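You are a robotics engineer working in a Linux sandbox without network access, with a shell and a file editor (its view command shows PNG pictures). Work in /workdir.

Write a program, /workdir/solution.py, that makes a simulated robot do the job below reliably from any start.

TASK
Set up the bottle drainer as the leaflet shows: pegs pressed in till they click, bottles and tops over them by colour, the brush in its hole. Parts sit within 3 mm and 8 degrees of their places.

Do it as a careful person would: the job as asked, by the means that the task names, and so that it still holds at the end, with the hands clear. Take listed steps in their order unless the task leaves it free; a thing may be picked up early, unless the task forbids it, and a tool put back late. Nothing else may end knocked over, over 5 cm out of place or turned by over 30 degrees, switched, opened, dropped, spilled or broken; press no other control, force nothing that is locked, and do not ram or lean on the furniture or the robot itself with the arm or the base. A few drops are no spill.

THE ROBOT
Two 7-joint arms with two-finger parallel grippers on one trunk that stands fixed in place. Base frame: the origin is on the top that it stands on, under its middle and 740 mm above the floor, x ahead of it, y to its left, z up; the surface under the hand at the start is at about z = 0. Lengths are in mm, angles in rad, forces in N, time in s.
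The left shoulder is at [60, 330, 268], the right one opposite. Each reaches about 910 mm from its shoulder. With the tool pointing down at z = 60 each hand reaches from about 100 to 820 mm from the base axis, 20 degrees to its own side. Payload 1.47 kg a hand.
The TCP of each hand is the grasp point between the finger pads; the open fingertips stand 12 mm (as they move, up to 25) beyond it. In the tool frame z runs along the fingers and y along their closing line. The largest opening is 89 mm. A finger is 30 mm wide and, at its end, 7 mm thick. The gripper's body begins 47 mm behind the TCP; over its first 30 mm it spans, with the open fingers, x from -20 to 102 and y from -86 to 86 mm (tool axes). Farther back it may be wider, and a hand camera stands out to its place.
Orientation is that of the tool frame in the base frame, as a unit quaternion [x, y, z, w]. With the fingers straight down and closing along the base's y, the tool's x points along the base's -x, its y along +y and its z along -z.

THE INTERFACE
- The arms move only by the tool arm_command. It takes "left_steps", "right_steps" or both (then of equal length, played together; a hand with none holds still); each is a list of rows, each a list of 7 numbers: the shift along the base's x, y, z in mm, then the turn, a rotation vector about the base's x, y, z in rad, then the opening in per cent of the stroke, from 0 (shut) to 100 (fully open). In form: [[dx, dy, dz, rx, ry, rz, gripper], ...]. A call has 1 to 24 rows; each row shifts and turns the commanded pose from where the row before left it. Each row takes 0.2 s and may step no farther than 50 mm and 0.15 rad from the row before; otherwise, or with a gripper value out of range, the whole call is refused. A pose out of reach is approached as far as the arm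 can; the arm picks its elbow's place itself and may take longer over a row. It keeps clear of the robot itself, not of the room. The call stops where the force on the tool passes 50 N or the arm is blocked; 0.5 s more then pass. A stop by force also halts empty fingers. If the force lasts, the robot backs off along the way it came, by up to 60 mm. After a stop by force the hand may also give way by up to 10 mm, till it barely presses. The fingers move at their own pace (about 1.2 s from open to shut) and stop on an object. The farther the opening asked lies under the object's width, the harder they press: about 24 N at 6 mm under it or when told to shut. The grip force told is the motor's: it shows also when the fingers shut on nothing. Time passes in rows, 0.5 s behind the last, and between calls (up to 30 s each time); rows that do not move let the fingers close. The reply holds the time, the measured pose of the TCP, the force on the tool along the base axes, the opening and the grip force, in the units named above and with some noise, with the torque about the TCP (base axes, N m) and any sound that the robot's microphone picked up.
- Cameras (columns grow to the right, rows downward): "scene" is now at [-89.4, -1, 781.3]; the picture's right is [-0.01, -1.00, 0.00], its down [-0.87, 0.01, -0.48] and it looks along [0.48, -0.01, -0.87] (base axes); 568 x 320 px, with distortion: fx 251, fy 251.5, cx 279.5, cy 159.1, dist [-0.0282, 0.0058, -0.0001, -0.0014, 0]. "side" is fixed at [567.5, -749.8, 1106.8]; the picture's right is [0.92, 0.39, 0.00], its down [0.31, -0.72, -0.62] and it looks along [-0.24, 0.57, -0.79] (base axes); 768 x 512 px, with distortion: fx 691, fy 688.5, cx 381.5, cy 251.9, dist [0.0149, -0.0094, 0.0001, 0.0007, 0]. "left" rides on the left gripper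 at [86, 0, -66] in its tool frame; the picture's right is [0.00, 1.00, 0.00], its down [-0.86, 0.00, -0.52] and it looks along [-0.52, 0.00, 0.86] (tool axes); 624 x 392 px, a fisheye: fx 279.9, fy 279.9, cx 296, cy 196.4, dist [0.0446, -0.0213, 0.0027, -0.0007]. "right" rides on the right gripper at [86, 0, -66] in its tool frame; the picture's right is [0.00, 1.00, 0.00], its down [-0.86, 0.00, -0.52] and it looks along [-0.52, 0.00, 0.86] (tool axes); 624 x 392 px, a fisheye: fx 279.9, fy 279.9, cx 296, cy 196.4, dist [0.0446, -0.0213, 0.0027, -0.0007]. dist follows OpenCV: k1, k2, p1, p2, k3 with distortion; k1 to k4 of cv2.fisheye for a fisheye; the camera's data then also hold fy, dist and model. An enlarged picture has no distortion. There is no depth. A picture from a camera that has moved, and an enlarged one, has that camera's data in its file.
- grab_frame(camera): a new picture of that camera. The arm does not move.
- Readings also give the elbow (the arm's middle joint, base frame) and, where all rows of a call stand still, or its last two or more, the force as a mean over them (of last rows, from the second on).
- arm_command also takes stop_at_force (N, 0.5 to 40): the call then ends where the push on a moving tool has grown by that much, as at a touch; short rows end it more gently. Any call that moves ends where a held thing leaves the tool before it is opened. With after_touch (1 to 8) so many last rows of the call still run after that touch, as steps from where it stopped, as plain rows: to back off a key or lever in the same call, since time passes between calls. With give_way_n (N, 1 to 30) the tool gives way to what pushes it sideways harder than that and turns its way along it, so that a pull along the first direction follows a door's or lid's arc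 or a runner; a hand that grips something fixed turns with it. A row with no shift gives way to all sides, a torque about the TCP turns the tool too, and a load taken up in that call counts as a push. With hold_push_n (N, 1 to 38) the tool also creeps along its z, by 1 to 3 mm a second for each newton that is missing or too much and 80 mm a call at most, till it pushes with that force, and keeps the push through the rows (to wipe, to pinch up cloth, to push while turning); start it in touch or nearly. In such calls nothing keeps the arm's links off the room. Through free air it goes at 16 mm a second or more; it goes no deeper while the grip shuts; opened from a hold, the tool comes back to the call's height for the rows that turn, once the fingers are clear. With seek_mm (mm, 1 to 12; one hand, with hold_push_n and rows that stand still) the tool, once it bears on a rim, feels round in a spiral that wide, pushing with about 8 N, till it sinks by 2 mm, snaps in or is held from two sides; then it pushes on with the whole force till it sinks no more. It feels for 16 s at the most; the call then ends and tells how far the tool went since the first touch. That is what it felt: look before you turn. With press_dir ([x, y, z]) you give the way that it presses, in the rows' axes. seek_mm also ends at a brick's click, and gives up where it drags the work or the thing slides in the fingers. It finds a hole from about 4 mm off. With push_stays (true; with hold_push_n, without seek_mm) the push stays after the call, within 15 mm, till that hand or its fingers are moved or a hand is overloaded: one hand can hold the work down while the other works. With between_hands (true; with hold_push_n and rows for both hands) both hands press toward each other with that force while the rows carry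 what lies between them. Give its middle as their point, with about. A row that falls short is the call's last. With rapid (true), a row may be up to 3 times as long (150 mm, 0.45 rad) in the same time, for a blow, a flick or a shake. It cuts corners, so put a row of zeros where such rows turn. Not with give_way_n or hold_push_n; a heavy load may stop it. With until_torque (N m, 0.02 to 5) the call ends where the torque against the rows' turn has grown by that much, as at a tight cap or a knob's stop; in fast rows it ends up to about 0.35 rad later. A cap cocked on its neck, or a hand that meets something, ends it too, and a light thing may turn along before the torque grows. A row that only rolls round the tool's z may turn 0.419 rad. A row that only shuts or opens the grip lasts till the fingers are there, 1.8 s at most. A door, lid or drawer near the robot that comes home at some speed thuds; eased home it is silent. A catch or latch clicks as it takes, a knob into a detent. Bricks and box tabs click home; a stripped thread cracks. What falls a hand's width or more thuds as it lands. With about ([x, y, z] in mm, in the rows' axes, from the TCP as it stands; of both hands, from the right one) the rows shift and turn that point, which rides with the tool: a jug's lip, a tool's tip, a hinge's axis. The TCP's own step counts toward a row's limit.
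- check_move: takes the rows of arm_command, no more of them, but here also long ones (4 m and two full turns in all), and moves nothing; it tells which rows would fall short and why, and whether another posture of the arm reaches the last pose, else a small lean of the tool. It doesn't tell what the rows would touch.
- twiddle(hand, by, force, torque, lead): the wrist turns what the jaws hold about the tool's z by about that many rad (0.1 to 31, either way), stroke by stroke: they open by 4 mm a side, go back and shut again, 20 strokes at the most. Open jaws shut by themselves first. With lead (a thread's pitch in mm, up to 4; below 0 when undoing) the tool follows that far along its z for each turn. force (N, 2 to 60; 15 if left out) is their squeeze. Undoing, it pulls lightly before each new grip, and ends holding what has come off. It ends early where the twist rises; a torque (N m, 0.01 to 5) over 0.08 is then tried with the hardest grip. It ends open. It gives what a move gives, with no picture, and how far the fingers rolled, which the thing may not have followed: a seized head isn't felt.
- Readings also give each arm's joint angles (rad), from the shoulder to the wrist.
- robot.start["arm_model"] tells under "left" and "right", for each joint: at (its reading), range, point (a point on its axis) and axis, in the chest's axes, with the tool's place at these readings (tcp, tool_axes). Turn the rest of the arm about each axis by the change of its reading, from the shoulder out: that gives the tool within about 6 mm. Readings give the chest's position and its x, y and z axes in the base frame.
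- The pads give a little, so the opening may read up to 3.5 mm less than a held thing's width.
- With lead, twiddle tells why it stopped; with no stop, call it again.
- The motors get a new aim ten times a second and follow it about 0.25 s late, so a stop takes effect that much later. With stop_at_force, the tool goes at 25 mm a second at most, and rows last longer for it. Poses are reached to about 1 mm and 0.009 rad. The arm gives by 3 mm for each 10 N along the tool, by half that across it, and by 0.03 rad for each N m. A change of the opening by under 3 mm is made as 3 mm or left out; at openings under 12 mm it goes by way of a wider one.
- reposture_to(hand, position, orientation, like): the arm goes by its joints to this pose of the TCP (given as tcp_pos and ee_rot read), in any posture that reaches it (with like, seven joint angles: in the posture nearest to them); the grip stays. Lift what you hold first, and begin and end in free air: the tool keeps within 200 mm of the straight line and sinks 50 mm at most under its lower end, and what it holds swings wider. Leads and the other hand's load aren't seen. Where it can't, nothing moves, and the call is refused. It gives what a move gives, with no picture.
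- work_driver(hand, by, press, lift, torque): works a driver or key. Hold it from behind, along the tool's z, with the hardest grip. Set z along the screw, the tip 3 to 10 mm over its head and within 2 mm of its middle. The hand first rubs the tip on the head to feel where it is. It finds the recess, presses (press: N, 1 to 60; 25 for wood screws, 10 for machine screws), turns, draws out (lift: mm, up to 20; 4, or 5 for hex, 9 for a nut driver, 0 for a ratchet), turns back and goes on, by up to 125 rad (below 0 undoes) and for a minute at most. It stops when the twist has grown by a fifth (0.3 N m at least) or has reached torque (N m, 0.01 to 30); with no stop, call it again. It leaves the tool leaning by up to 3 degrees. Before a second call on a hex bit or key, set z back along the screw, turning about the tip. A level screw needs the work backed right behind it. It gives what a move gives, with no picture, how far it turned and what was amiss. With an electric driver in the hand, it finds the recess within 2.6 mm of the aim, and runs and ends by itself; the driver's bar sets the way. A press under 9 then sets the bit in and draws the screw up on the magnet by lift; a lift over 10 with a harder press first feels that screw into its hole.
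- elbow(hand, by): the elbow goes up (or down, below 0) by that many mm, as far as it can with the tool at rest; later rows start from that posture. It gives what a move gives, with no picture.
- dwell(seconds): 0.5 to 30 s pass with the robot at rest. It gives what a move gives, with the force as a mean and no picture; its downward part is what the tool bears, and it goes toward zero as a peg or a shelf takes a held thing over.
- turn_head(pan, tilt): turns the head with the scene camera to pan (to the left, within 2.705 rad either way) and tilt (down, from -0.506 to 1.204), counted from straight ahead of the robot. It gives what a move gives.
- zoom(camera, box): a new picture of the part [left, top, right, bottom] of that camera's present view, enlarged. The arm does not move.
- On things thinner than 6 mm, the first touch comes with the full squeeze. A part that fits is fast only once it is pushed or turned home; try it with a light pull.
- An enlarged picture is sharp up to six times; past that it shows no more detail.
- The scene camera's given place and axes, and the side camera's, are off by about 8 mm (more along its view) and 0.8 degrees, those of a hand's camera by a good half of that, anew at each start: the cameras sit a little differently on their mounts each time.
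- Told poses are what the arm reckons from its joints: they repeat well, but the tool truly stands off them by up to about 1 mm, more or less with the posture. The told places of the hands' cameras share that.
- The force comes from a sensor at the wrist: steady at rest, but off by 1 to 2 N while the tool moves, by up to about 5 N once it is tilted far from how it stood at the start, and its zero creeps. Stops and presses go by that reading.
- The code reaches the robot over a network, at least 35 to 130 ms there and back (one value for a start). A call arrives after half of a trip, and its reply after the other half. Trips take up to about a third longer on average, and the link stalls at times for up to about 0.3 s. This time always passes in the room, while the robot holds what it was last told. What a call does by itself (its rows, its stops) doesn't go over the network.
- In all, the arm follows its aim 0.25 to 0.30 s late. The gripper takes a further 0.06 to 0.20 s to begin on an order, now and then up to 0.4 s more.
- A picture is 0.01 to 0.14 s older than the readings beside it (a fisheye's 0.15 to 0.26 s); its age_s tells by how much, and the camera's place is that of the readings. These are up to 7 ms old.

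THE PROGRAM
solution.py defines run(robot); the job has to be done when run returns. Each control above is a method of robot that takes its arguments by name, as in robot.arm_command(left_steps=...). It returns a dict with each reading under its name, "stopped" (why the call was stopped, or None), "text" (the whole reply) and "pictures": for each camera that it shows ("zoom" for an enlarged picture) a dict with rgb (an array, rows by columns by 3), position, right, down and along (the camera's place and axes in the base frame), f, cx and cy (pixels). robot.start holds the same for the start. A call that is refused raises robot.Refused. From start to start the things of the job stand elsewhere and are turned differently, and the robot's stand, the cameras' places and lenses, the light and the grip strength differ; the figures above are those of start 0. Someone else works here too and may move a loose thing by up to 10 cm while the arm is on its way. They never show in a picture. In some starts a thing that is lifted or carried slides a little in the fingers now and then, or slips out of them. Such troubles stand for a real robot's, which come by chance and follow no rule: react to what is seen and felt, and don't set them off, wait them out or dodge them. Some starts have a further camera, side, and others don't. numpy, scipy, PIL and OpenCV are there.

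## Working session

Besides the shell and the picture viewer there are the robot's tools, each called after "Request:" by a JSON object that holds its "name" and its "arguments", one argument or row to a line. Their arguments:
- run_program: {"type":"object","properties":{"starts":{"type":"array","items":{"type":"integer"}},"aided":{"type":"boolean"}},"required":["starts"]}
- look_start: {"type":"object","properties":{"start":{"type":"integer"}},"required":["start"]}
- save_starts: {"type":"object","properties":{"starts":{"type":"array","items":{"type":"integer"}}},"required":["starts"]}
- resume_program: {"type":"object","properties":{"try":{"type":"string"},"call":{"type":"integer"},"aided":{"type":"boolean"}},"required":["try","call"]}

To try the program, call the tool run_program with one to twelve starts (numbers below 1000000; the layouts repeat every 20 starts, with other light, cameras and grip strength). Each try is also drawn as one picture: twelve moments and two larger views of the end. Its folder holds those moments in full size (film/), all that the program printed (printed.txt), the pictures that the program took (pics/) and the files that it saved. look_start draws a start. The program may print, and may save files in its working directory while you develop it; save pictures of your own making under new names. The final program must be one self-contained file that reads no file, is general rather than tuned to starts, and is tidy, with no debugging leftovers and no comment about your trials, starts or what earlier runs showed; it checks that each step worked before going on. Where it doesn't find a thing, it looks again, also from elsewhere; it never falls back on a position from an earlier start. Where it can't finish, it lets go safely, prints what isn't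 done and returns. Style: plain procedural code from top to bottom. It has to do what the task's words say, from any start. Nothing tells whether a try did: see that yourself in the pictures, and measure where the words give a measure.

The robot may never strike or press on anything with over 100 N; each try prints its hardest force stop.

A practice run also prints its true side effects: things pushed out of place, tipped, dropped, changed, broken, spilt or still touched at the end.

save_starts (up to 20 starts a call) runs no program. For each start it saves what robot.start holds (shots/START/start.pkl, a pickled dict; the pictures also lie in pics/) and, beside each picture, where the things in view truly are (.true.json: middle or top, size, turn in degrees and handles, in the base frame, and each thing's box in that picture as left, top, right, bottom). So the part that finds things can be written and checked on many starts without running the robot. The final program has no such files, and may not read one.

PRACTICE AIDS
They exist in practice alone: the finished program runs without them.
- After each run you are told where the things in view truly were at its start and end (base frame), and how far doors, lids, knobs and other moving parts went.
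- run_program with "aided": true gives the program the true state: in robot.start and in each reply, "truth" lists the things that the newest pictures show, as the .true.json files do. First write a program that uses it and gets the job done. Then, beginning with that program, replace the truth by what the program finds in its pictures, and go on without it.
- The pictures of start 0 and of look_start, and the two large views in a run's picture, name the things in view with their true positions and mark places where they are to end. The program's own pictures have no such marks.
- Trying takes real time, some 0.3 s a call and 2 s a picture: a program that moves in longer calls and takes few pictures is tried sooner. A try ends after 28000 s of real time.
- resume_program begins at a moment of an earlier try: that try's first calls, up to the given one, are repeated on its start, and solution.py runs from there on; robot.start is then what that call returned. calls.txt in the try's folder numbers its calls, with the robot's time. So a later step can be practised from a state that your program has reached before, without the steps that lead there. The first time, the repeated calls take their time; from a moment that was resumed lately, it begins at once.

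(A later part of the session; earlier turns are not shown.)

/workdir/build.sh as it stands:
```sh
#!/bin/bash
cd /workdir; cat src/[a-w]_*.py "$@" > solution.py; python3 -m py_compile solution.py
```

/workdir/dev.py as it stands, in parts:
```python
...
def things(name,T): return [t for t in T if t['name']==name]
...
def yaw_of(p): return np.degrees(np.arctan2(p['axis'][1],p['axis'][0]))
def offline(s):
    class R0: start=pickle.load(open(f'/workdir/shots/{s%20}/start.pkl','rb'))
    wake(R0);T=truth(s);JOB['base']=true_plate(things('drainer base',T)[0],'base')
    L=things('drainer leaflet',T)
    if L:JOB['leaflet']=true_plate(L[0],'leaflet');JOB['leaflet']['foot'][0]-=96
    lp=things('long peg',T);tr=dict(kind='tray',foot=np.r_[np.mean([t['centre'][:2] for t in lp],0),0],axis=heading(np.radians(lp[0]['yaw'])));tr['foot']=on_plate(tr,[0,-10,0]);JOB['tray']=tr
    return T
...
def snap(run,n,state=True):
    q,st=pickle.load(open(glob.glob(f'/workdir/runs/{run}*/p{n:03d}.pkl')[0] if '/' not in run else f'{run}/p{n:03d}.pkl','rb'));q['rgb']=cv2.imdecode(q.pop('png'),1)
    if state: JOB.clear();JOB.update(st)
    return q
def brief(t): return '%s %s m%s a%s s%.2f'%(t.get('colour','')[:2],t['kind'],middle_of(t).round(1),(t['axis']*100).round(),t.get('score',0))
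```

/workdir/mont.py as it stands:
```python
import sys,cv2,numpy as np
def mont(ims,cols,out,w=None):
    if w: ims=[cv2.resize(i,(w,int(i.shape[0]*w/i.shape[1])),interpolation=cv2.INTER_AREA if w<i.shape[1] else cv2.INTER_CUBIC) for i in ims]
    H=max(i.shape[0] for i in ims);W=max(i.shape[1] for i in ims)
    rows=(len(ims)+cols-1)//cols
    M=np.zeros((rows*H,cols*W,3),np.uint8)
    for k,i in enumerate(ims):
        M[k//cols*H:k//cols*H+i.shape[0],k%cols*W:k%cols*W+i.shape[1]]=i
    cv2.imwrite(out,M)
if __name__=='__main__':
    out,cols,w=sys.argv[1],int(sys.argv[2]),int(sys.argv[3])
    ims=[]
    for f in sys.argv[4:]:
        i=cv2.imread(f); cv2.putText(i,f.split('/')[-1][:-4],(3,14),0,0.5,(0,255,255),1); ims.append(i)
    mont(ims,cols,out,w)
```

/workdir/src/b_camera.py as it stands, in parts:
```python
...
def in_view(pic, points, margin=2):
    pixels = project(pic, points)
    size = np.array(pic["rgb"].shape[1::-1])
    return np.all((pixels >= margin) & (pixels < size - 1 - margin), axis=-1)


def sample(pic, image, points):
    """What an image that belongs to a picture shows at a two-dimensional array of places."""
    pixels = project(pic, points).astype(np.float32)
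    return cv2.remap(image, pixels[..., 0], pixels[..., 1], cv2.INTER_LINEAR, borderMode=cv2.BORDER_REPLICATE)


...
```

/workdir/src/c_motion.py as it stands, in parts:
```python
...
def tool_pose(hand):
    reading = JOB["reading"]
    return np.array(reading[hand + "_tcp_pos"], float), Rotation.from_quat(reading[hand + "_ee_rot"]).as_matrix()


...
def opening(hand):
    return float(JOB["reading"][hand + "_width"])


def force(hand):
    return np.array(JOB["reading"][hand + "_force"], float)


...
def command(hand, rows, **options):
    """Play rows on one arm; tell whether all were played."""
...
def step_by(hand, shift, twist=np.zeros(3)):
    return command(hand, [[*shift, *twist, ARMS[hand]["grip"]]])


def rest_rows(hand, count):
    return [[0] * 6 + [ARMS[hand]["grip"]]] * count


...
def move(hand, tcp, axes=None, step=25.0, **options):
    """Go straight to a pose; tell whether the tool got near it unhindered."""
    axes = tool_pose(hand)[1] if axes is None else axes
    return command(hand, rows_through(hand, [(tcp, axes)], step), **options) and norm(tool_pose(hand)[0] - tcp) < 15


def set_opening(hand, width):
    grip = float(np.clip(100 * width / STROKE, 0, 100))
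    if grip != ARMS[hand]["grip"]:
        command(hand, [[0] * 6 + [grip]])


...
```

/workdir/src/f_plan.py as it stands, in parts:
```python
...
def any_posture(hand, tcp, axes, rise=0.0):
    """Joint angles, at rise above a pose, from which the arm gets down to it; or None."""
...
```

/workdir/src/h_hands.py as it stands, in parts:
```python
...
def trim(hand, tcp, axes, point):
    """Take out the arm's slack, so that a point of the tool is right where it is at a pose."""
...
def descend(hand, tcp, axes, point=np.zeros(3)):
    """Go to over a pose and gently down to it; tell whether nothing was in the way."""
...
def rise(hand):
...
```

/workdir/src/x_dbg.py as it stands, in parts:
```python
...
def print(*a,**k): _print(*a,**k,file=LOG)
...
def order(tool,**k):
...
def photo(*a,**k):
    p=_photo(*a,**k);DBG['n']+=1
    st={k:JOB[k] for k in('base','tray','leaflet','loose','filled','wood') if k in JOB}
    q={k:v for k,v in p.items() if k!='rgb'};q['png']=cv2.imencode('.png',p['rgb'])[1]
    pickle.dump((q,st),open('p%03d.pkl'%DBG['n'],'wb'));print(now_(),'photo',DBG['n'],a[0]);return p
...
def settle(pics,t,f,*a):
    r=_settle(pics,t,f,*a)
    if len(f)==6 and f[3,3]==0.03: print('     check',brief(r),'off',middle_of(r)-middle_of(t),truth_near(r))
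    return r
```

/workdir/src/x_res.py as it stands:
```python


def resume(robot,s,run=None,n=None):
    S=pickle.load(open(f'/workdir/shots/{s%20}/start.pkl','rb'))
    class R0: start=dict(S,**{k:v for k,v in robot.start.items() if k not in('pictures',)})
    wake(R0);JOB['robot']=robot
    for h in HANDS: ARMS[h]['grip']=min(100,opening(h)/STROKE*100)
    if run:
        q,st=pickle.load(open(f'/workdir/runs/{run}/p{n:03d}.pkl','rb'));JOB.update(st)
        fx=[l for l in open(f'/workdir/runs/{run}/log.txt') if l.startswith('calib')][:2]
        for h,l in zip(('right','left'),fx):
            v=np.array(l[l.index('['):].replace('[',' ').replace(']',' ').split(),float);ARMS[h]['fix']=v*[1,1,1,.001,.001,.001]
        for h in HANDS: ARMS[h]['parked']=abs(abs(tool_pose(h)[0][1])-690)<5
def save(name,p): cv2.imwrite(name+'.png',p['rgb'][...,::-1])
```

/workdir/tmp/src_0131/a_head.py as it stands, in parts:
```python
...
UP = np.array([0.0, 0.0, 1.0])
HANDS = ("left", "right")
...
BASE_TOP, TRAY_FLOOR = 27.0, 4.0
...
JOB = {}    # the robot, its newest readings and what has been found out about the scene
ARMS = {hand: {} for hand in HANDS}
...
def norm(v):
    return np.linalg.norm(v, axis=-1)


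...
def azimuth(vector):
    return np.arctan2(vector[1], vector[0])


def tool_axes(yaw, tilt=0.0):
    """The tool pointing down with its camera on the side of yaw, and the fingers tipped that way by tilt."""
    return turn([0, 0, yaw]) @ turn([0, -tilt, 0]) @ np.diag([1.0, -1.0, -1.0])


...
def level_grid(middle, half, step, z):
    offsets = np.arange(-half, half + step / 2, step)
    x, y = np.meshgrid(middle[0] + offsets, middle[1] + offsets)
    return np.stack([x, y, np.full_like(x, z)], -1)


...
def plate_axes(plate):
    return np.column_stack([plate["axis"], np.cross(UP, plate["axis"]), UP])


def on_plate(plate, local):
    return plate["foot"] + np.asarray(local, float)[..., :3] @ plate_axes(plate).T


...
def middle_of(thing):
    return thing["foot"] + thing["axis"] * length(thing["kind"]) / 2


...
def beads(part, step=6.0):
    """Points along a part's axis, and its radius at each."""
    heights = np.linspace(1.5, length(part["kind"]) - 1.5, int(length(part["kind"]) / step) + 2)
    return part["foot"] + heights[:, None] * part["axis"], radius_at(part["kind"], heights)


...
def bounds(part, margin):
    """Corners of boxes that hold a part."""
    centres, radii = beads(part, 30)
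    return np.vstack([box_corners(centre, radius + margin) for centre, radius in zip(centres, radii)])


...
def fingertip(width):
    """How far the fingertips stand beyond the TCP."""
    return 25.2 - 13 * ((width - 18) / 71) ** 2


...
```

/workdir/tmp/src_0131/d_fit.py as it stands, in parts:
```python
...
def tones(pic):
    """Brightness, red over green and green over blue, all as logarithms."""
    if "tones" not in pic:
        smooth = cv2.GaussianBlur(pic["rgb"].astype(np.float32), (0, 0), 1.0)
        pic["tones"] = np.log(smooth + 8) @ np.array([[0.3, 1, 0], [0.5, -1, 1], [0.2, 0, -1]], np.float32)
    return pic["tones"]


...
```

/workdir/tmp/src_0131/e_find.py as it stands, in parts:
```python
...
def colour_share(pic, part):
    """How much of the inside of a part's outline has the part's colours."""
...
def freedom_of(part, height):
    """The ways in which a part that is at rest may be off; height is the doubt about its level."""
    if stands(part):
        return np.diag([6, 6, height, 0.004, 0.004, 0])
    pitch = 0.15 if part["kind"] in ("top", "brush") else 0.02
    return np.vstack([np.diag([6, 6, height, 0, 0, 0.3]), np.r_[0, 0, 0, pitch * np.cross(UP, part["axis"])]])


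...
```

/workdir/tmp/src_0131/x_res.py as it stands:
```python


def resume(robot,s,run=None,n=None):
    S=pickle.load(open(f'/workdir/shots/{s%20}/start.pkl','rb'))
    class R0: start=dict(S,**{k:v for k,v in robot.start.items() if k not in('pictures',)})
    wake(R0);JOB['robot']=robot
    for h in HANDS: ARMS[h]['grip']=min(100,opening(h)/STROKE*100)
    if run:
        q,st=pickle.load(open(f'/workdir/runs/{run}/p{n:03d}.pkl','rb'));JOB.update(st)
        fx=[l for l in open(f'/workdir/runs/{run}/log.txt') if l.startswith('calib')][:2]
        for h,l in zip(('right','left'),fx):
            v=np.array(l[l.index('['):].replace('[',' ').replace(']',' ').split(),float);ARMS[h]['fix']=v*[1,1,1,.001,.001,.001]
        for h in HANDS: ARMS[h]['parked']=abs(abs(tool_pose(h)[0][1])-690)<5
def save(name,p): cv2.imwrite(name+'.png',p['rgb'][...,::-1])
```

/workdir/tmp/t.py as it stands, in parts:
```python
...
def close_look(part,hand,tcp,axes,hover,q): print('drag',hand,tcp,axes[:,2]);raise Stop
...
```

View /workdir/tmp/m.png

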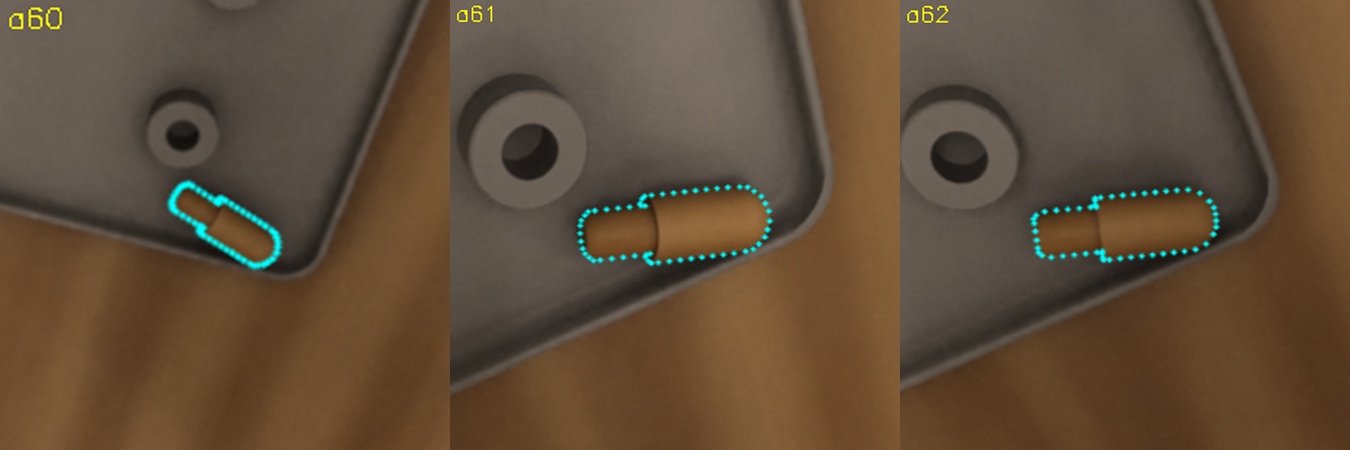

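```bash
cd /workdir && cat > tmp/a.py <<'E'
from dev import *
snap('runs/023_start33',61);peg=[x for x in JOB['loose'] if x['kind']=='short peg'][0]
print((peg['foot']+20*peg['axis']-JOB['tray']['foot'])@plate_axes(JOB['tray']), yaw_of(peg)-yaw_of(JOB['tray']))
for n in (57,58,59,60,61,62):
    p=snap('runs/023_start33',n)
    s=settle([p],peg,freedom_of(peg,.3))
    c=beads(s,5)[0]
    print(n,p['camera'],brief(s),'%.2f'%colour_share(p,s));print((sample(p,tones(p),c[None])[0]-np.r_[0,JOB['wood'][p['camera']]]).T)
    print(sample(p,p['rgb'],c[None])[0].T)
E
./py tmp/a.py
```

```text
[ -84.34 -103.4    11.07] 251.20929613371143
57 right pe short peg m[235.1 161.5  11.1] a[-95.  31.  -0.] s0.93 1.00
[[4.08 4.2  4.21 4.05 4.25 4.22 4.25 4.26 4.26 4.25]
 [0.14 0.11 0.11 0.1  0.1  0.13 0.13 0.1  0.12 0.12]
 [0.17 0.13 0.1  0.1  0.12 0.11 0.11 0.11 0.14 0.15]]
[[80 91 90 74 93 91 96 94 97 95]
 [48 61 59 49 63 58 62 64 63 62]
 [22 31 31 25 32 30 33 35 32 31]]
58 right pe short peg m[235.3 161.3  11.1] a[-95.  31.  -0.] s0.91 0.91
[[4.16 4.1  4.07 4.06 4.11 4.08 4.12 4.09 4.08 4.02]
 [0.13 0.13 0.15 0.13 0.13 0.13 0.12 0.11 0.14 0.1 ]
 [0.16 0.17 0.13 0.09 0.14 0.2  0.11 0.13 0.14 0.17]]
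[[86 81 79 76 80 79 81 77 80 73]
 [55 52 49 50 52 50 53 52 51 48]
 [26 24 25 27 26 21 27 25 26 22]]
59 left pe short peg m[236.8 164.1  11.1] a[-95.  32.  -0.] s0.95 0.51
[[ 4.2   4.47  4.46  4.38  4.5   4.58  4.55  4.54  4.55  4.55]
 [ 0.06  0.03  0.03  0.04  0.01  0.    0.01  0.02  0.01  0.01]
 [ 0.02 -0.    0.01  0.02 -0.02  0.    0.03  0.03  0.04  0.02]]
[[ 94 117 117 109 125 130 126 125 128 127]
 [ 62  80  79  73  88  91  88  86  89  87]
 [ 34  45  44  39  53  52  48  46  48  47]]
60 left pe short peg m[236.9 165.2  11.1] a[-94.  33.  -0.] s0.93 0.23
[[ 4.26  4.38  4.4   4.28  4.53  4.51  4.51  4.49  4.5   4.4 ]
 [ 0.04  0.03  0.02  0.03 -0.01 -0.01 -0.   -0.   -0.    0.01]
 [ 0.05 -0.   -0.01 -0.01 -0.02 -0.02 -0.02  0.01  0.   -0.01]]
[[ 99 107 110  97 121 119 118 117 118 109]
 [ 65  72  74  65  86  84  83  83  83  74]
 [ 34  41  43  38  49  48  48  46  46  42]]
61 left pe short peg m[236.9 164.4  11.1] a[-95.  32.   0.] s0.94 0.16
[[ 4.4   4.54  4.56  4.48  4.72  4.71  4.72  4.72  4.73  4.7 ]
 [ 0.05  0.01  0.01  0.01 -0.02 -0.02 -0.01 -0.01 -0.01 -0.01]
 [ 0.08 -0.03 -0.03 -0.01 -0.04 -0.03 -0.03 -0.02 -0.01 -0.01]]
[[113 125 127 116 145 144 146 147 148 144]
 [ 75  86  88  80 104 104 104 104 106 102]
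 [ 38  50  52  45  62  61  62  60  61  59]]
62 left pe short peg m[236.9 164.4  11.1] a[-95.  32.   0.] s0.92 0.32
[[ 4.4   4.47  4.47  4.45  4.6   4.59  4.57  4.53  4.5   4.35]
 [ 0.04  0.02  0.02  0.   -0.02 -0.02 -0.01 -0.    0.    0.03]
 [ 0.06  0.02 -0.01 -0.04 -0.06 -0.04 -0.04 -0.02 -0.02  0.02]]
[[111 117 115 110 128 128 126 121 118 103]
 [ 74  80  80  76  91  92  90  85  82  71]
 [ 38  44  46  44  55  55  53  49  47  38]]
```

```bash
cd /workdir && cat > tmp/a.py <<'E'
from dev import *
for run in ('023_start33','023_start25','020_start3'):
  out={'left':[],'right':[]}
  for n in range(1,60):
    try:p=snap('runs/'+run,n)
    except Exception: break
    if p['camera']=='scene' or 'base' not in JOB: continue
    local = level_grid([0, 0], 55, 5, BASE_TOP) * [2.4, 1, 1];P=on_plate(JOB['base'],local);sh=in_view(p,P)
    if sh.mean()>.5: out[p['camera']].append('%d:%.1f,%.2f,%.2f'%(n,*np.median(sample(p,tones(p),P)[sh],axis=0)))
  print(run)
  for k in out: print(k,*out[k])
E
./py tmp/a.py
```

```text
023_start33
left 8:4.7,0.33,0.51 9:4.7,0.32,0.49 10:4.7,0.31,0.48 37:4.7,0.32,0.50 41:4.8,0.32,0.48 51:4.6,0.34,0.53
right 4:4.7,0.26,0.43 5:4.7,0.27,0.44 6:4.8,0.27,0.46 7:4.8,0.26,0.45 13:4.8,0.27,0.44 14:4.8,0.26,0.44 17:4.9,0.26,0.46 18:4.8,0.25,0.42 45:4.7,0.28,0.46 46:4.6,0.28,0.47 49:4.7,0.28,0.47 54:4.8,0.23,0.36 56:4.6,0.27,0.45
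023_start25
left 7:4.8,0.30,0.42 8:4.9,0.30,0.43 9:4.8,0.31,0.44 10:4.8,0.30,0.42 11:4.8,0.30,0.46 12:4.8,0.29,0.42 17:4.8,0.29,0.43 18:4.7,0.29,0.43 19:4.8,0.30,0.42 23:4.9,0.31,0.43 25:4.7,0.31,0.44 27:4.8,0.31,0.43 29:4.8,0.30,0.43 32:4.5,0.29,0.44 33:4.8,0.32,0.46 34:4.8,0.32,0.46 37:4.8,0.30,0.44 41:4.7,0.31,0.44 45:4.8,0.29,0.41 46:4.8,0.28,0.40 47:4.7,0.31,0.44 50:4.8,0.30,0.42 52:4.8,0.31,0.42 53:4.8,0.31,0.43 54:4.5,0.30,0.40 55:4.7,0.29,0.41 56:4.8,0.30,0.41 57:4.6,0.31,0.43 58:4.6,0.31,0.43 59:4.6,0.31,0.44
right 3:4.9,0.24,0.39 4:4.9,0.26,0.43 5:4.9,0.25,0.42 6:4.9,0.26,0.42
020_start3
left 8:5.0,0.23,0.36 9:5.0,0.23,0.35 10:5.0,0.23,0.37 11:5.1,0.22,0.35 12:5.1,0.20,0.38 16:5.1,0.19,0.38 20:5.2,0.19,0.30 21:5.2,0.19,0.34 26:5.0,0.23,0.38 27:5.0,0.24,0.38 30:5.1,0.23,0.35 34:4.9,0.23,0.36 37:3.5,0.17,0.21 38:5.0,0.24,0.38 42:5.1,0.24,0.37 46:5.0,0.18,0.31 48:5.0,0.22,0.35 54:5.0,0.24,0.40 56:5.0,0.23,0.36
right 4:5.1,0.20,0.36 5:4.8,0.24,0.43 6:4.9,0.22,0.39 7:4.8,0.23,0.42 57:5.0,0.20,0.41 59:4.8,0.26,0.44
```

```bash
cd /workdir && cat t11.py t12.py; cat > tmp/a.py <<'E'
from dev import *
for s in range(20):
    T=offline(s);tr=JOB['tray'];o=[]
    for t in things('short peg',T):
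        if t['tilt']>45: o.append('%s yaw %.0f'%(((np.array(t['centre'])-tr['foot'])@plate_axes(tr)).round(0),(t['yaw']-yaw_of(tr)+180)%360-180))
    oth=[t['name'] for t in T if t.get('tilt',0)>45 and t['name']!='short peg']
    print(s,len(things('short peg',T)),*o,oth)
E
./py tmp/a.py
```

```text
from dev import *
import time,collections
np.random.seed(int(sys.argv[1]));C=collections.Counter();cases=[];ims=[]
for s,(tr,P) in pickle.load(open('tmp/lying.pkl','rb')).items(): cases+=[(s,seen_from(p,tr['foot'],plate_axes(tr))) for p in P]
cases+=[(s%20,None) for s in range(int(sys.argv[2]))]
for s,q in cases:
    T=offline(s);JOB['loose']=[true_part(t) for t in T if kind_of(t['name']) in('brush','bottle','top')];JOB['filled']=[0,1,2,3];real=q is not None
    while q is None:
        a=heading(np.random.rand()*6.28);m=np.array([np.random.uniform(-90,90),np.random.uniform(-130,-25),10.9]);q=dict(kind='short peg',colour='peg',foot=m-20*a,axis=a);c,r=beads(q,1)
        if min((norm(c[:,None,:2]-HOLES['tray'][:,:2])-r[:,None]-11.2).min(),(np.array([96,136])-abs(c[:,:2])-r[:,None]).min())<0:q=None
    q['foot'][2]=10.9;p=carried(q,JOB['tray']['foot'],plate_axes(JOB['tray']))
    JOB['loose'].append(p);t0=time.time();M=height_maps(p);pl=best_plan(p,seated(4),M);k='direct'
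    if not pl:pl=best_plan(p,p,M);k='relay' if pl else 'none'
    C[k]+=1
    if real or k=='none':print(s,k,middle_of(q)[:2].round(),round(yaw_of(q)),pl and '%s t%d span%d open%d room%.1f'%(pl['hand'],tilt_of(pl['pick'][1]),pl['held']['span'],pl['held']['open'],cramp(M,gripper_points(pl['held']['open']),*pl['pick'][:2])),'%.1fs'%(time.time()-t0),flush=True)
print(C)
from dev import *
import time
for s in map(int,sys.argv[1:]):
    T=offline(s);P=[true_part(t) for t in T if kind_of(t['name']) and t['tilt']<45]
    for p in P: p['colour']=p['colour'] or ('yellow' if p['kind']=='brush' else 'peg')
    JOB['loose']=P;out=[];t0=time.time()
    for slot in range(13):
        parts=[p for p in JOB['loose'] if (p['kind'],p['colour'])==SLOTS[slot][:2]]
        pl=[(p,best_plan(p,seated(slot),height_maps(p))) for p in parts];pl=sorted([x for x in pl if x[1]],key=lambda x:x[1]['cost'])
        if pl:
            p,q=pl[0];M=height_maps(p);G=gripper_points(round(q['held']['open']))
            out.append('%s%s%d:%.1f/%.1f'%(SLOTS[slot][0][0],q['hand'][0].upper(),round(tilt_of(q['pick'][1])),cramp(M,G,*q['pick'][:2]),cramp(M,G,*q['place'][:2])));forget(p)
        else: out.append('NONE' if parts else '-')
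        JOB['filled'].append(slot)
    print(s,' '.join(out[3:]),'%.0fs'%(time.time()-t0),flush=True)
0 3 [-82. -94.  11.] yaw 68 [ -29. -124.   11.] yaw -169 []
1 3 [-27. -83.  11.] yaw 45 []
2 3 [-40. -35.  11.] yaw -138 []
3 3 [-51. -33.  11.] yaw -20 [  17. -117.   11.] yaw 48 []
4 3 [-23. -42.  11.] yaw -171 []
5 3 [ -68. -114.   11.] yaw -104 []
6 3 [-39. -19.  11.] yaw 16 [ 12. -60.  11.] yaw 133 []
7 3 [ -23. -119.   11.] yaw 120 [  33. -117.   11.] yaw 144 []
8 3 [-76. -79.  11.] yaw -97 [  14. -124.   11.] yaw -17 []
9 3 [-87. -98.  11.] yaw -89 [-23. -54.  11.] yaw -53 []
10 3 [ -82. -106.   11.] yaw 65 [  23. -100.   11.] yaw 42 []
11 3 [-36. -97.  11.] yaw 64 [  11. -121.   11.] yaw 55 []
12 3 [-22. -88.  11.] yaw 67 [ 20. -45.  11.] yaw 29 []
13 3 [ -80. -105.   11.] yaw 72 [   2. -120.   11.] yaw -41 []
14 3 [-63. -57.  11.] yaw 53 [  10. -117.   11.] yaw 56 []
15 3 [-86. -44.  11.] yaw 92 [-13. -56.  11.] yaw -17 []
16 3 [-73. -30.  11.] yaw -94 [ 38. -28.  11.] yaw -44 []
17 3 [ -52. -113.   11.] yaw 29 [ -2. -61.  11.] yaw 8 []
18 3 [ -17. -109.   11.] yaw -66 []
19 3 [-36. -75.  11.] yaw -100 [  26. -108.   11.] yaw -71 []
```

```bash
cd /workdir && grep -v "stops so far" runs/023_start20/log.txt | grep -n -m1 "drag_out"; grep -v "stops so far" runs/023_start20/log.txt | awk '/drag_out/{exit} {a[NR]=$0} END{for(i=NR-16;i<=NR;i++)print a[i]}' | cut -c1-200; cat src/x9.py src/x8.py | head -40
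```

```text
160:  621 #411 drag_out (pe short peg m[251.6 364.5  11. ] a[-94.  34.  -0.] s0.90) -> True
  551 #360 let_go (left) -> pe short peg m[319.4  -5.6  40.1] a[  1.   0. 100.] s0.00
  551 #360 install (left,4) -> False
  558 #364 photo 39 left
        base m[292.2 -47.7   0. ] a[-100.   -7.    0.] s0.90
  569 #370 descend (left,[319.5  -5.7  91.4],yaw-45/t0) -> True
  577 #381   ! snap None [320.6  -6.1  77.6] [-1.2  0.7  7.6]
  578 #381 feel 12.0:-1,0,0 11.3:-1,0,0 9.1:-1,0,0 8.0:-1,0,0 6.5:-0,0,0 6.1:-0,0,2 5.1:-1,0,5 4.6:-1,-0,7 4.0:-1,0,9 3.5:-1,1,11 0.2:-1,1,8 dxy [ 1.1 -0.4] CLICK
  581 #384 press_home (4) -> True
  581 #384 fill (4) -> True
  592 #389 photo 40 left
  596 #392 photo 41 left
  596 #392 close_look (pe short peg m[251.6 364.5  11. ] a[-94.  34.  -0.] s0.90,left,[253.6 359.4  41.9],yaw70/t-0,[253.6 359.4 169.1],[-0.  -0.4  0.1  2.6 -0.2  1.5  1.3]) -> pe short peg m[252.8 36
  611 #401 descend (left,[254.7 360.5  46. ],yaw70/t-0) -> True
  615 #406 feel 2.4:-1,-0,0 1.3:-0,0,0 -0.8:-0,0,0 -1.8:-1,0,0 -2.2:-2,-0,8 dxy [-0.3  0.4] 
  615 #407   TEXT arm_command stopped in row 4 (left hand): the force on the tool changed by as much as was asked; the commanded pose now lies on the row's line, as far along as the tool got
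  615 #407   ! None stopped in row 4 (left hand): the force on the tool changed by as much as was asked; the c [258.4 361.9  40.2] [0.5 0.1 4.3]

import pickle
def run(robot):
    wake(robot);D=[]
    move('right',np.array([350,-150,380.]));
    for i,(pan,tilt) in enumerate(((-1.4,0.5),(-0.9,0.3),(1.3,0.5),(-2.4,0.5),(0,0.1))):
        robot.turn_head(pan=pan,tilt=tilt);p=robot.grab_frame(camera='scene')['pictures']['scene'];cv2.imwrite(f'h{i}.png',p['rgb'][...,::-1]);D.append(prepared('scene',p))
    pickle.dump(D,open('h.pkl','wb'))
    park('left');park('right');robot.turn_head(pan=-1.4,tilt=0.5);p=robot.grab_frame(camera='scene')['pictures']['scene'];cv2.imwrite(f'h5.png',p['rgb'][...,::-1])
import pickle
def ask(h,tcp,ax):
    rows=np.array(rows_through(h,[(tcp,ax)],np.inf,np.inf),float).tolist()
    t=order('check_move',**{h+'_steps':rows})['text']
    return ('would fall short' not in t or 'another posture of the arm reaches' in t),t
def run(robot):
    wake(robot);park('left');park('right');D={}
    P=np.array([120.,-690,380]);rng=np.random.default_rng(0)
    for name,q,yaw in (('A',PARKED,1.74),('C',[-1.4,-0.3,0,1.9,0,1.5,0],1.74-np.pi),('B',[1.46,0.38,-2.93,1.97,0.08,1.54,0.09],1.74-np.pi)):
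        reposture('right',P,tool_axes(yaw),np.array(q,float));print(name,joints('right').round(2),JOB['reading']['right_elbow'])
        out=[]
        for a in np.radians([0,30,60,90,120]):
            lo,hi=60,252
            for _ in range(6):
                r=(lo+hi)/2;ok,t=ask('left',shoulder('right')*[1,1,0]+r*heading(a)+[0,0,80],tool_axes(a+np.pi/2))
                lo,hi=(lo,r) if ok else (r,hi)
            out.append(hi)
        print(out)
        r=robot.grab_frame(camera='scene');cv2.imwrite(name+'.png',r['pictures']['scene']['rgb'][...,::-1])
    park_=PARKED;reposture('right',P,tool_axes(1.74),PARKED);L=[]
    for i in range(500):
        a,r=rng.uniform(-2.2,2.2),rng.uniform(85,240);tcp=shoulder('right')*[1,1,0]+r*heading(a)+[0,0,rng.uniform(30,120)]
        ax=tool_axes(rng.uniform(0,6.28),rng.choice([0,0,.25,-.25,.5,-.5,.75,1.0]));L.append(('right',tcp,ax,*ask('right',tcp,ax)))
    for i in range(150):
        a,r=rng.uniform(-1.7,1.7),rng.uniform(50,200);tcp=r*heading(a)+[0,0,rng.uniform(30,120)]
        ax=tool_axes(rng.uniform(0,6.28),rng.choice([0,0,.25,-.25,.5,-.5,.75,1.0]));L.append(('right',tcp,ax,*ask('right',tcp,ax)))
    pickle.dump(L,open('oracle.pkl','wb'))
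```

```bash
cd /workdir && cat > src/x1.py <<'E'
def run(robot):
    resume(robot,20,'023_start20',40)
    for h in HANDS: ARMS[h]['parked']=abs(abs(tool_pose(h)[0][1])-540)<5
    JOB['filled']=[0,1,2,3,4]
    for tipz,tilt in ((15.5,0),(14.5,0),(13.5,0),(13.0,0.6)):
        part=[p for p in JOB['loose'] if p['kind']=='short peg'][0]
        for _ in range(2):
            axes=tool_axes(azimuth(part['axis'])+np.pi*(tilt==0),tilt)
            if tilt: place=part['foot']+24*part['axis'];place[2]=tipz;tcp=place-axes@[-15,0,fingertip(14)]
            else: place=part['foot']+32*part['axis'];place[2]=tipz;tcp=place-axes@[0,0,fingertip(14)]
            hover=tcp+127*UP;q=any_posture('left',tcp,axes,127)
            seen=close_look(part,'left',tcp,axes,hover,q)
            if seen: break
            part=JOB['loose'][-1]
        tcp=tcp+(middle_of(seen)-middle_of(part))*[1,1,0]
        set_opening('left',22)
        ok=descend('left',tcp,axes);trim('left',tcp,axes,np.zeros(3))
        print('TIP',tipz,tilt,ok,tool_pose('left')[0]-tcp,force('left'))
        set_opening('left',0);print('shut',opening('left'),force('left'),tool_pose('left')[0]-tcp)
        order('dwell',seconds=2);command('left',rest_rows('left',2));print('2s',opening('left'),force('left'))
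        move('left',tcp+30*UP,step=8);print('up',opening('left'))
        command('left',rest_rows('left',15));print('3s',opening('left'))
        p=photo('left',bounds(dict(seen,foot=seen['foot']+30*UP),30));save('t%d'%(tipz*10),p)
        move('left',tcp+1*UP,step=8,stop_at_force=3);set_opening('left',22);rise('left');JOB['loose'].append(seen)
E
./build.sh src/x_dbg.py src/x_res.py src/x1.py
```

```text
(no output)
```

Request:
{"name": "resume_program", "arguments": {
  "try": "023_start20",
  "call": 384,
  "aided": true
}}

```text
start 20: the program crashed; ended at 583 s after 1 calls; force stops 0; side effects: none; picture: runs/024_start20/film.png
truly, at the start (base frame, mm): drainer base middle [294.0, -50.0, 14.0], turned -176.0 degrees; pink baby bottle middle [347.0, -344.0, 57.0], turned -78.0 degrees; pink bottle top middle [414.0, -239.0, 30.0], turned -78.0 degrees; green baby bottle middle [433.0, -325.0, 57.0], turned -78.0 degrees; green bottle top middle [214.0, -265.0, 30.0], turned -129.0 degrees; blue baby bottle middle [241.0, -365.0, 57.0], turned 169.0 degrees; blue bottle top middle [328.0, -258.0, 30.0], turned -78.0 degrees; teat brush middle [446.0, 292.0, 79.0], turned -87.0 degrees; long peg middle [358.0, 343.0, 54.0], turned -87.0 degrees; long peg middle [361.0, 288.0, 54.0], turned -87.0 degrees; long peg middle [363.0, 233.0, 54.0], turned -87.0 degrees; short peg middle [253.0, 364.0, 11.0], turned -19.0 degrees; short peg middle [225.0, 310.0, 11.0], turned 104.0 degrees; short peg middle [273.0, 229.0, 24.0], turned -87.0 degrees; drainer leaflet middle [615.0, -37.0, 133.0], turned -91.0 degrees; cream tray middle [338.0, -301.0, 6.0], turned -78.0 degrees
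truly, at the end (base frame, mm): drainer base middle [292.0, -48.0, 14.0], turned -176.0 degrees; pink baby bottle middle [347.0, -344.0, 57.0], turned -78.0 degrees; pink bottle top middle [414.0, -239.0, 30.0], turned -78.0 degrees; green baby bottle middle [433.0, -325.0, 57.0], turned -78.0 degrees; green bottle top middle [214.0, -265.0, 30.0], turned -129.0 degrees; blue baby bottle middle [241.0, -365.0, 57.0], turned 169.0 degrees; blue bottle top middle [328.0, -258.0, 30.0], turned -78.0 degrees; teat brush middle [445.0, 292.0, 79.0], turned -87.0 degrees; long peg middle [325.0, -82.0, 64.0], turned -27.0 degrees; long peg middle [245.0, -87.0, 63.0], turned -87.0 degrees; long peg middle [405.0, -77.0, 63.0], turned -89.0 degrees; short peg middle [253.0, 366.0, 11.0], turned 71.0 degrees; short peg middle [320.0, -6.0, 33.0], turned 75.0 degrees; short peg middle [399.0, -1.0, 33.0], turned -101.0 degrees; drainer leaflet middle [615.0, -37.0, 133.0], turned -91.0 degrees; grey tray middle [351.0, 288.0, 13.0], turned -87.0 degrees
Traceback (most recent call last):
  File "solution.py", line 1782, in run
    seen=close_look(part,'left',tcp,axes,hover,q)
  File "solution.py", line 1694, in g
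    try: r=f(*a,**k)
           ~^^^^^^^^
  File "solution.py", line 1352, in close_look
    if not pics and inverse(hand, place, axes, q) is not None and arrive(hand, place, axes, q):
                    ~~~~~~~^^^^^^^^^^^^^^^^^^^^^^
  File "solution.py", line 341, in inverse
    at, now, places, hinges = forward(hand, q)
                              ~~~~~~~^^^^^^^^^
  File "solution.py", line 328, in forward
    for point, axis, angle in zip(model["point"], unit(model["axis"]), q - model["at"]):
                                                                       ~~^~~~~~~~~~~~~
TypeError: unsupported operand type(s) for -: 'NoneType' and 'float'
```

```bash
cd /workdir && python3 - <<'E'
s=open('src/x1.py').read()
s=s.replace("((15.5,0),(14.5,0),(13.5,0),(13.0,0.6))","((15.0,.15),(14.0,.15),(13.0,.15),(13.0,0.6))").replace("24*part['axis'];place[2]=tipz","21*part['axis'];place[2]=tipz").replace("save('t%d'%(tipz*10),p)","save('t%d'%(tipz*10+tilt*10),p)")
open('src/x1.py','w').write(s)
E
./build.sh src/x_dbg.py src/x_res.py src/x1.py
```

```text
(no output)
```

Request:
{"name": "resume_program", "arguments": {
  "try": "023_start20",
  "call": 384,
  "aided": true
}}

```text
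start 20: the program crashed; ended at 696 s after 76 calls; force stops 0; side effects: none; picture: runs/025_start20/film.png
truly, at the start (base frame, mm): drainer base middle [294.0, -50.0, 14.0], turned -176.0 degrees; pink baby bottle middle [347.0, -344.0, 57.0], turned -78.0 degrees; pink bottle top middle [414.0, -239.0, 30.0], turned -78.0 degrees; green baby bottle middle [433.0, -325.0, 57.0], turned -78.0 degrees; green bottle top middle [214.0, -265.0, 30.0], turned -129.0 degrees; blue baby bottle middle [241.0, -365.0, 57.0], turned 169.0 degrees; blue bottle top middle [328.0, -258.0, 30.0], turned -78.0 degrees; teat brush middle [446.0, 292.0, 79.0], turned -87.0 degrees; long peg middle [358.0, 343.0, 54.0], turned -87.0 degrees; long peg middle [361.0, 288.0, 54.0], turned -87.0 degrees; long peg middle [363.0, 233.0, 54.0], turned -87.0 degrees; short peg middle [253.0, 364.0, 11.0], turned -19.0 degrees; short peg middle [225.0, 310.0, 11.0], turned 104.0 degrees; short peg middle [273.0, 229.0, 24.0], turned -87.0 degrees; drainer leaflet middle [615.0, -37.0, 133.0], turned -91.0 degrees; cream tray middle [338.0, -301.0, 6.0], turned -78.0 degrees
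truly, at the end (base frame, mm): drainer base middle [292.0, -48.0, 14.0], turned -176.0 degrees; pink baby bottle middle [347.0, -344.0, 57.0], turned -78.0 degrees; pink bottle top middle [414.0, -239.0, 30.0], turned -78.0 degrees; green baby bottle middle [433.0, -325.0, 57.0], turned -78.0 degrees; green bottle top middle [214.0, -265.0, 30.0], turned -129.0 degrees; blue baby bottle middle [241.0, -365.0, 57.0], turned 169.0 degrees; blue bottle top middle [328.0, -258.0, 30.0], turned -78.0 degrees; teat brush middle [447.0, 293.0, 79.0], turned -88.0 degrees; long peg middle [325.0, -82.0, 64.0], turned -27.0 degrees; long peg middle [245.0, -87.0, 63.0], turned -87.0 degrees; long peg middle [405.0, -77.0, 63.0], turned -89.0 degrees; short peg middle [257.0, 372.0, 11.0], turned 73.0 degrees; short peg middle [320.0, -6.0, 33.0], turned 75.0 degrees; short peg middle [399.0, -1.0, 33.0], turned -101.0 degrees; grey tray middle [352.0, 290.0, 13.0], turned -88.0 degrees; orange t-shirt middle [158.0, 714.0, 32.0], its own corners (two of the hem, then the upper outer ends) [[71.0, 706.0, 2.0], [144.0, 719.0, 1.0], [204.0, 616.0, 1.0], [100.0, 790.0, 1.0]], the middle of its top edge [246.0, 691.0, 2.0], 21% lying open
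Traceback (most recent call last):
  File "solution.py", line 1782, in run
    seen=close_look(part,'left',tcp,axes,hover,q)
  File "solution.py", line 1694, in g
    try: r=f(*a,**k)
           ~^^^^^^^^
  File "solution.py", line 1360, in close_look
    raise Trouble(f"the {part['kind']} is not where it was")
<run_path>.Trouble: the short peg is not where it was
```

```bash
cd /workdir && cut -c1-170 runs/025_start20/log.txt | grep -v photo | head -60
```

```text
  593 #5   TEXT zoom 2.77 times; it has an f, cx and cy of its own
  598 #8 close_look (pe short peg m[251.6 364.5  11. ] a[-94.  34.  -0.] s0.90,left,[240.3 368.7  42.1],yaw160/t9,[240.3 368.7 169.1],[-1.  -1.3  0.8  2.9  0.6  1.5  2. ]
  612 #17 descend (left,[241.9 370.3  42.1],yaw160/t9) -> True
TIP 15.0 0.15 True [ 0.1 -0.  -0. ] [-0.8  0.1  0.4]
shut 0.0 [-1.3  0.   5.1] [ 0.9 -0.1  1.3]
2s 0.0 [-1.2 -0.2  5.1]
  619 #23   TEXT arm_command stopped in row 3 (left hand): the held thing left the tool; the commanded pose is now the measured one
  619 #23   ! None stopped in row 3 (left hand): the held thing left the tool; the commanded pose is now the  [240.8 370.1  58.6] [-0.5  0.3  0.1]
up 0.0
3s 0.0
  625 #27   TEXT arm_command stopped in row 2 (left hand): the force on the tool changed by as much as was asked; the commanded pose now lies on the row's line, as far al
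  625 #27   ! None stopped in row 2 (left hand): the force on the tool changed by as much as was asked; the c [241.6 370.5  43.7] [-0.6  0.   0.7]
  642 #38 close_look (pe short peg m[253.2 366.1  11. ] a[-94.  34.   0.] s0.94,left,[241.9 370.2  41.1],yaw160/t9,[241.9 370.2 168.1],[-1.  -1.3  0.8  2.9  0.6  1.5  2. 
  651 #44 close_look (pe short peg m[251.4 360.6  11. ] a[-94.  34.  -1.] s0.89,left,[240.  364.7  41.1],yaw160/t9,[240.  364.7 168.1],[-1.  -1.3  0.8  2.9  0.6  1.5  2. 
  664 #52 descend (left,[240.1 364.6  41.1],yaw160/t9) -> True
TIP 14.0 0.15 True [ 0.2 -0.2 -0.2] [-0.8  0.3  0.1]
shut 0.0 [-0.9  0.7  6.4] [1.8 0.1 2.3]
2s 0.0 [-0.7  0.6  6.1]
  674 #61   TEXT arm_command stopped in row 3 (left hand): the held thing left the tool; the commanded pose is now the measured one
  674 #61   ! None stopped in row 3 (left hand): the held thing left the tool; the commanded pose is now the  [238.7 364.5  58.6] [-0.6  0.  -0.1]
up 0.0
3s 0.0
  679 #65   TEXT arm_command stopped in row 3 (left hand): the force on the tool changed by as much as was asked; the commanded pose now lies on the row's line, as far al
  679 #65   ! None stopped in row 3 (left hand): the force on the tool changed by as much as was asked; the c [239.5 364.6  43.5] [-0.2 -0.2  0.9]
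  696 #76 close_look (pe short peg m[251.5 360.6  11.1] a[-94.  34.  -1.] s0.90,left,[240.1 364.6  40.1],yaw160/t9,[240.1 364.6 167.1],[-1.  -1.3  0.8  2.9  0.6  1.5  2. 
```

```bash
cd /workdir && ls runs | grep -E "^0(16|20|23)"; grep -nE "PLAN pe short|fill \([34]\)" runs/020_start3/log.txt runs/016_start2/log.txt runs/023_start25/log.txt | cut -c1-220; grep -A3 "fill (3)" runs/020_start3/log.txt | cut -c1-120
```

```text
016_start0
016_start2
016_start3
016_start4
020_start0
020_start1
020_start3
020_start5
023_start20
023_start21
023_start25
023_start33
runs/020_start3/log.txt:121:  400 #268 PLAN pe short peg m[259.7 324.9  24. ] a[ -0.  -0. 100.] s1.00 left cost 1.1 w24 pick ([260.  324.7  49.6],yaw-30/t-14) place ([253.2 202.7  58.6],yaw-120/t-14) 
runs/020_start3/log.txt:138:  462 #317 fill (3) -> True
runs/020_start3/log.txt:139:  462 #317 PLAN pe short peg m[307.8 431.5  11. ] a[35. 94.  1.] s0.88 left cost 1.7 w19 pick ([313.3 446.3  34.1],yaw70/t-37) place ([236.4 103.7  54.9],yaw60/t52) 
runs/020_start3/log.txt:161:  557 #391 fill (4) -> True
runs/020_start3/log.txt:162:  557 #391 PLAN pe short peg m[222.8 363.   11. ] a[-73.  68.   2.] s0.85 left cost 4.0 w23 pick ([230.9 355.4  33.6],yaw137/t41) place ([387.4 428.3  33.7],yaw30/t40) station pe short peg m[3
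runs/020_start3/log.txt:175:  644 #423 PLAN pe short peg m[396.5 433.9  11.2] a[87. 50.  0.] s1.00 left cost 1.5 w23 pick ([410.9 442.2  33.1],yaw-150/t48) place ([236.1  23.6  56.3],yaw-105/t-42) 
runs/016_start2/log.txt:95:  338 PLAN pe short peg m[209.5 275.6  24. ] a[ -0.  -0. 100.] s1.00 left cost 1.3 w24 pick ([209.8 275.5  49.6],yaw-15/t-14) place ([319.7 159.   58.6],yaw75/t-14) 
runs/016_start2/log.txt:110:  399 fill (3) -> True
runs/016_start2/log.txt:111:  399 PLAN pe short peg m[209.4 330.6  24. ] a[ -0.  -0. 100.] s1.00 left cost 1.0 w24 pick ([209.7 330.5  49.6],yaw-15/t-14) place ([266.1  99.3  58.6],yaw-15/t-14) 
runs/016_start2/log.txt:126:  455 fill (4) -> True
runs/016_start2/log.txt:127:  455 PLAN pe short peg m[254.5 370.3  10.9] a[ 68. -73.   0.] s0.82 left cost 1.4 w23 pick ([262.3 361.9  33.3],yaw-47/t-23) place ([195.9  24.5  51. ],yaw45/t67) 
runs/023_start25/log.txt:120:  395 #279 PLAN pe short peg m[208. 416.  24.] a[  0.   0. 100.] s1.00 left cost 1.0 w24 pick ([208.4 416.1  49.6],yaw15/t-14) place ([159.  163.   58.6],yaw-60/t-14) 
runs/023_start25/log.txt:137:  465 #334 fill (3) -> True
runs/023_start25/log.txt:138:  465 #334 PLAN pe short peg m[211. 361.  24.] a[ -0.   0. 100.] s1.00 left cost 0.8 w24 pick ([211.4 361.1  49.6],yaw15/t-14) place ([236.6 145.7  58.6],yaw-60/t-14) 
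runs/023_start25/log.txt:155:  524 #380 fill (4) -> True
runs/023_start25/log.txt:156:  524 #380 PLAN pe short peg m[170.4 482.7  10.9] a[ 98. -20.  -0.] s0.82 left cost 1.4 w23 pick ([186.1 479.5  33.9],yaw-12/t-38) place ([299.4 111.2  54.9],yaw60/t52) 
  462 #317 fill (3) -> True
  462 #317 PLAN pe short peg m[307.8 431.5  11. ] a[35. 94.  1.] s0.88 left cost 1.7 w19 pick ([313.3 446.3  34.1],yaw70
  471 #321 photo 44 left
  476 #324 photo 45 left
```

```bash
cd /workdir && cat > src/x1.py <<'E'
def run(robot):
    resume(robot,3,'020_start3',44)
    for h in HANDS: ARMS[h]['parked']=abs(tool_pose(h)[0][1])>530
    JOB['filled']=[0,1,2,3]
    for tipz,tilt in ((3,0.001),(3,0.6),(9,0.6),(10,0.6),(11,0.6),(11,0.001),(12,0.001),(13,0.001),(12,.6)):
      try:
        for _ in range(3):
            part=min([p for p in JOB['loose'] if p['kind']=='short peg'],key=lambda p:norm(middle_of(p)-[308,431,11]))
            axes=tool_axes(azimuth(part['axis'])+np.pi,tilt)
            place=part['foot']+(27 if tilt>.1 else 36)*part['axis'];place[2]=tipz;tcp=place-axes@[-15,0,fingertip(14)]
            hover=tcp+127*UP;q=any_posture('left',tcp,axes,127)
            seen=close_look(part,'left',tcp,axes,hover,q)
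            if seen: break
        tcp=tcp+(middle_of(seen)-middle_of(part))*[1,1,0];JOB['loose'].append(seen)
        set_opening('left',22)
        if tipz==3:
            descend('left',tcp+5*UP,axes)
            for i in range(9):
                step_by('left',[0,0,-1]);print('z %.1f'%(tool_pose('left')[0][2]-tcp[2]+3),force('left'),opening('left'))
                if force('left')[2]>4:break
            rise('left');continue
        ok=descend('left',tcp,axes);trim('left',tcp,axes,np.zeros(3))
        print('TIP',tipz,tilt,ok,tool_pose('left')[0]-tcp,force('left'))
        set_opening('left',0);print('shut',opening('left'),force('left'),tool_pose('left')[0]-tcp)
        move('left',tcp+20*UP,step=8);print('up',opening('left'))
        command('left',rest_rows('left',20));print('4s',opening('left'))
        p=photo('left',bounds(dict(seen,foot=seen['foot']+20*UP),30));save('t%d'%(tipz*10+tilt*10),p)
        move('left',tcp+(1 if opening('left')>5 else 9)*UP,step=8,stop_at_force=3);set_opening('left',22);rise('left')
      except Trouble as e: print(e);JOB['loose'].append(part)
E
./build.sh src/x_dbg.py src/x_res.py src/x1.py
```

```text
(no output)
```

Request:
{"name": "resume_program", "arguments": {
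  "try": "020_start3",
  "call": 317
}}

```text
start 3: the program ran to its end; ended at 730 s after 180 calls; force stops 0; side effects: none; picture: runs/026_start3/film.png
truly, at the start (base frame, mm): drainer base middle [288.0, 90.0, 14.0], turned -94.0 degrees; pink baby bottle middle [357.0, -258.0, 57.0], turned -84.0 degrees; pink bottle top middle [436.0, -161.0, 30.0], turned -84.0 degrees; green baby bottle middle [445.0, -249.0, 57.0], turned -84.0 degrees; green bottle top middle [261.0, -179.0, 30.0], turned -84.0 degrees; blue baby bottle middle [101.0, -231.0, 53.0], turned 35.0 degrees; blue bottle top middle [348.0, -170.0, 30.0], turned -84.0 degrees; teat brush middle [435.0, 380.0, 79.0], turned -90.0 degrees; long peg middle [350.0, 435.0, 54.0], turned -90.0 degrees; long peg middle [350.0, 380.0, 54.0], turned -90.0 degrees; long peg middle [350.0, 325.0, 54.0], turned -90.0 degrees; short peg middle [307.0, 431.0, 11.0], turned -110.0 degrees; short peg middle [223.0, 363.0, 11.0], turned -42.0 degrees; short peg middle [260.0, 325.0, 24.0], turned -90.0 degrees; grey tray middle [340.0, 380.0, 13.0], turned -90.0 degrees; drainer leaflet middle [615.0, 85.0, 133.0], turned -90.0 degrees
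truly, at the end (base frame, mm): drainer base middle [285.0, 92.0, 14.0], turned -94.0 degrees; pink baby bottle middle [357.0, -258.0, 57.0], turned -84.0 degrees; pink bottle top middle [436.0, -161.0, 30.0], turned -84.0 degrees; green baby bottle middle [445.0, -249.0, 57.0], turned -84.0 degrees; green bottle top middle [261.0, -179.0, 30.0], turned -84.0 degrees; blue baby bottle middle [101.0, -231.0, 53.0], turned 35.0 degrees; blue bottle top middle [348.0, -170.0, 30.0], turned -84.0 degrees; teat brush middle [438.0, 380.0, 79.0], turned -90.0 degrees; long peg middle [323.0, 119.0, 63.0], turned -90.0 degrees; long peg middle [318.0, 40.0, 64.0], turned -89.0 degrees; long peg middle [328.0, 199.0, 63.0], turned -89.0 degrees; short peg middle [291.0, 441.0, 11.0], turned 160.0 degrees; short peg middle [227.0, 366.0, 11.0], turned 47.0 degrees; short peg middle [252.0, 204.0, 33.0], turned -89.0 degrees; grey tray middle [343.0, 380.0, 13.0], turned -90.0 degrees; glass brush middle [350.0, -685.0, 99.0], turned -90.0 degrees
```

```bash
cd /workdir && cut -c1-130 runs/026_start3/log.txt | grep -vE "photo|close_look|descend|TEXT" | head -70
```

```text
z 6.6 [ 0.   0.1 -0.1] 21.6
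z 5.5 [ 0.2  0.1 -0.3] 21.6
z 5.6 [0.1 0.3 0.1] 21.6
z 4.8 [0.  0.3 0.2] 21.6
z 4.0 [0.1 0.4 0.9] 21.6
z 4.0 [-1.5 -0.5  5.8] 21.6
z 6.3 [ 0.1  0.9 -0.9] 22.1
z 5.5 [ 0.   1.  -0.9] 22.1
z 4.4 [ 0.1  1.1 -1.1] 22.1
z 4.0 [0.  0.7 1.3] 22.1
z 4.0 [-1.   0.   6.5] 22.1
TIP 9 0.6 True [0.  0.2 0.1] [ 0.2  1.  -0.8]
shut 13.7 [ 0.2  0.9 -0.6] [0.1 0.2 0.1]
up 13.7
4s 13.7
TIP 10 0.6 True [-0.1 -0.4  0.6] [ 0.1  1.1 -0.7]
shut 13.7 [ 0.1  1.1 -0.7] [ 0.2 -0.2 -0.4]
up 13.7
4s 13.7
TIP 11 0.6 True [-0.3 -0.2  0.4] [ 0.3  0.9 -0.4]
shut 0.0 [-0.3  0.6 13.5] [1.6 1.2 5.6]
  623 #112   ! None stopped in row 2 (left hand): the held thing left the tool; the commanded pose is now the  [307.2 440.8  54.2]
up 0.0
4s 0.0
TIP 11 0.001 True [ 0.1  0.  -0.3] [0.  0.3 0. ]
shut 12.8 [0.3 0.3 0.6] [ 0.2 -0.1 -0.2]
up 12.8
4s 12.8
TIP 12 0.001 True [-0.3 -0.1  0.3] [-0.3  0.1  0. ]
shut 0.0 [ 0.3 -1.4  8.4] [2.3 0.7 4.5]
  700 #160   ! None stopped in row 2 (left hand): the held thing left the tool; the commanded pose is now the  [301.6 435.9  52.6]
up 0.0
4s 0.0
the short peg is not where it was
the short peg is not where it was
```

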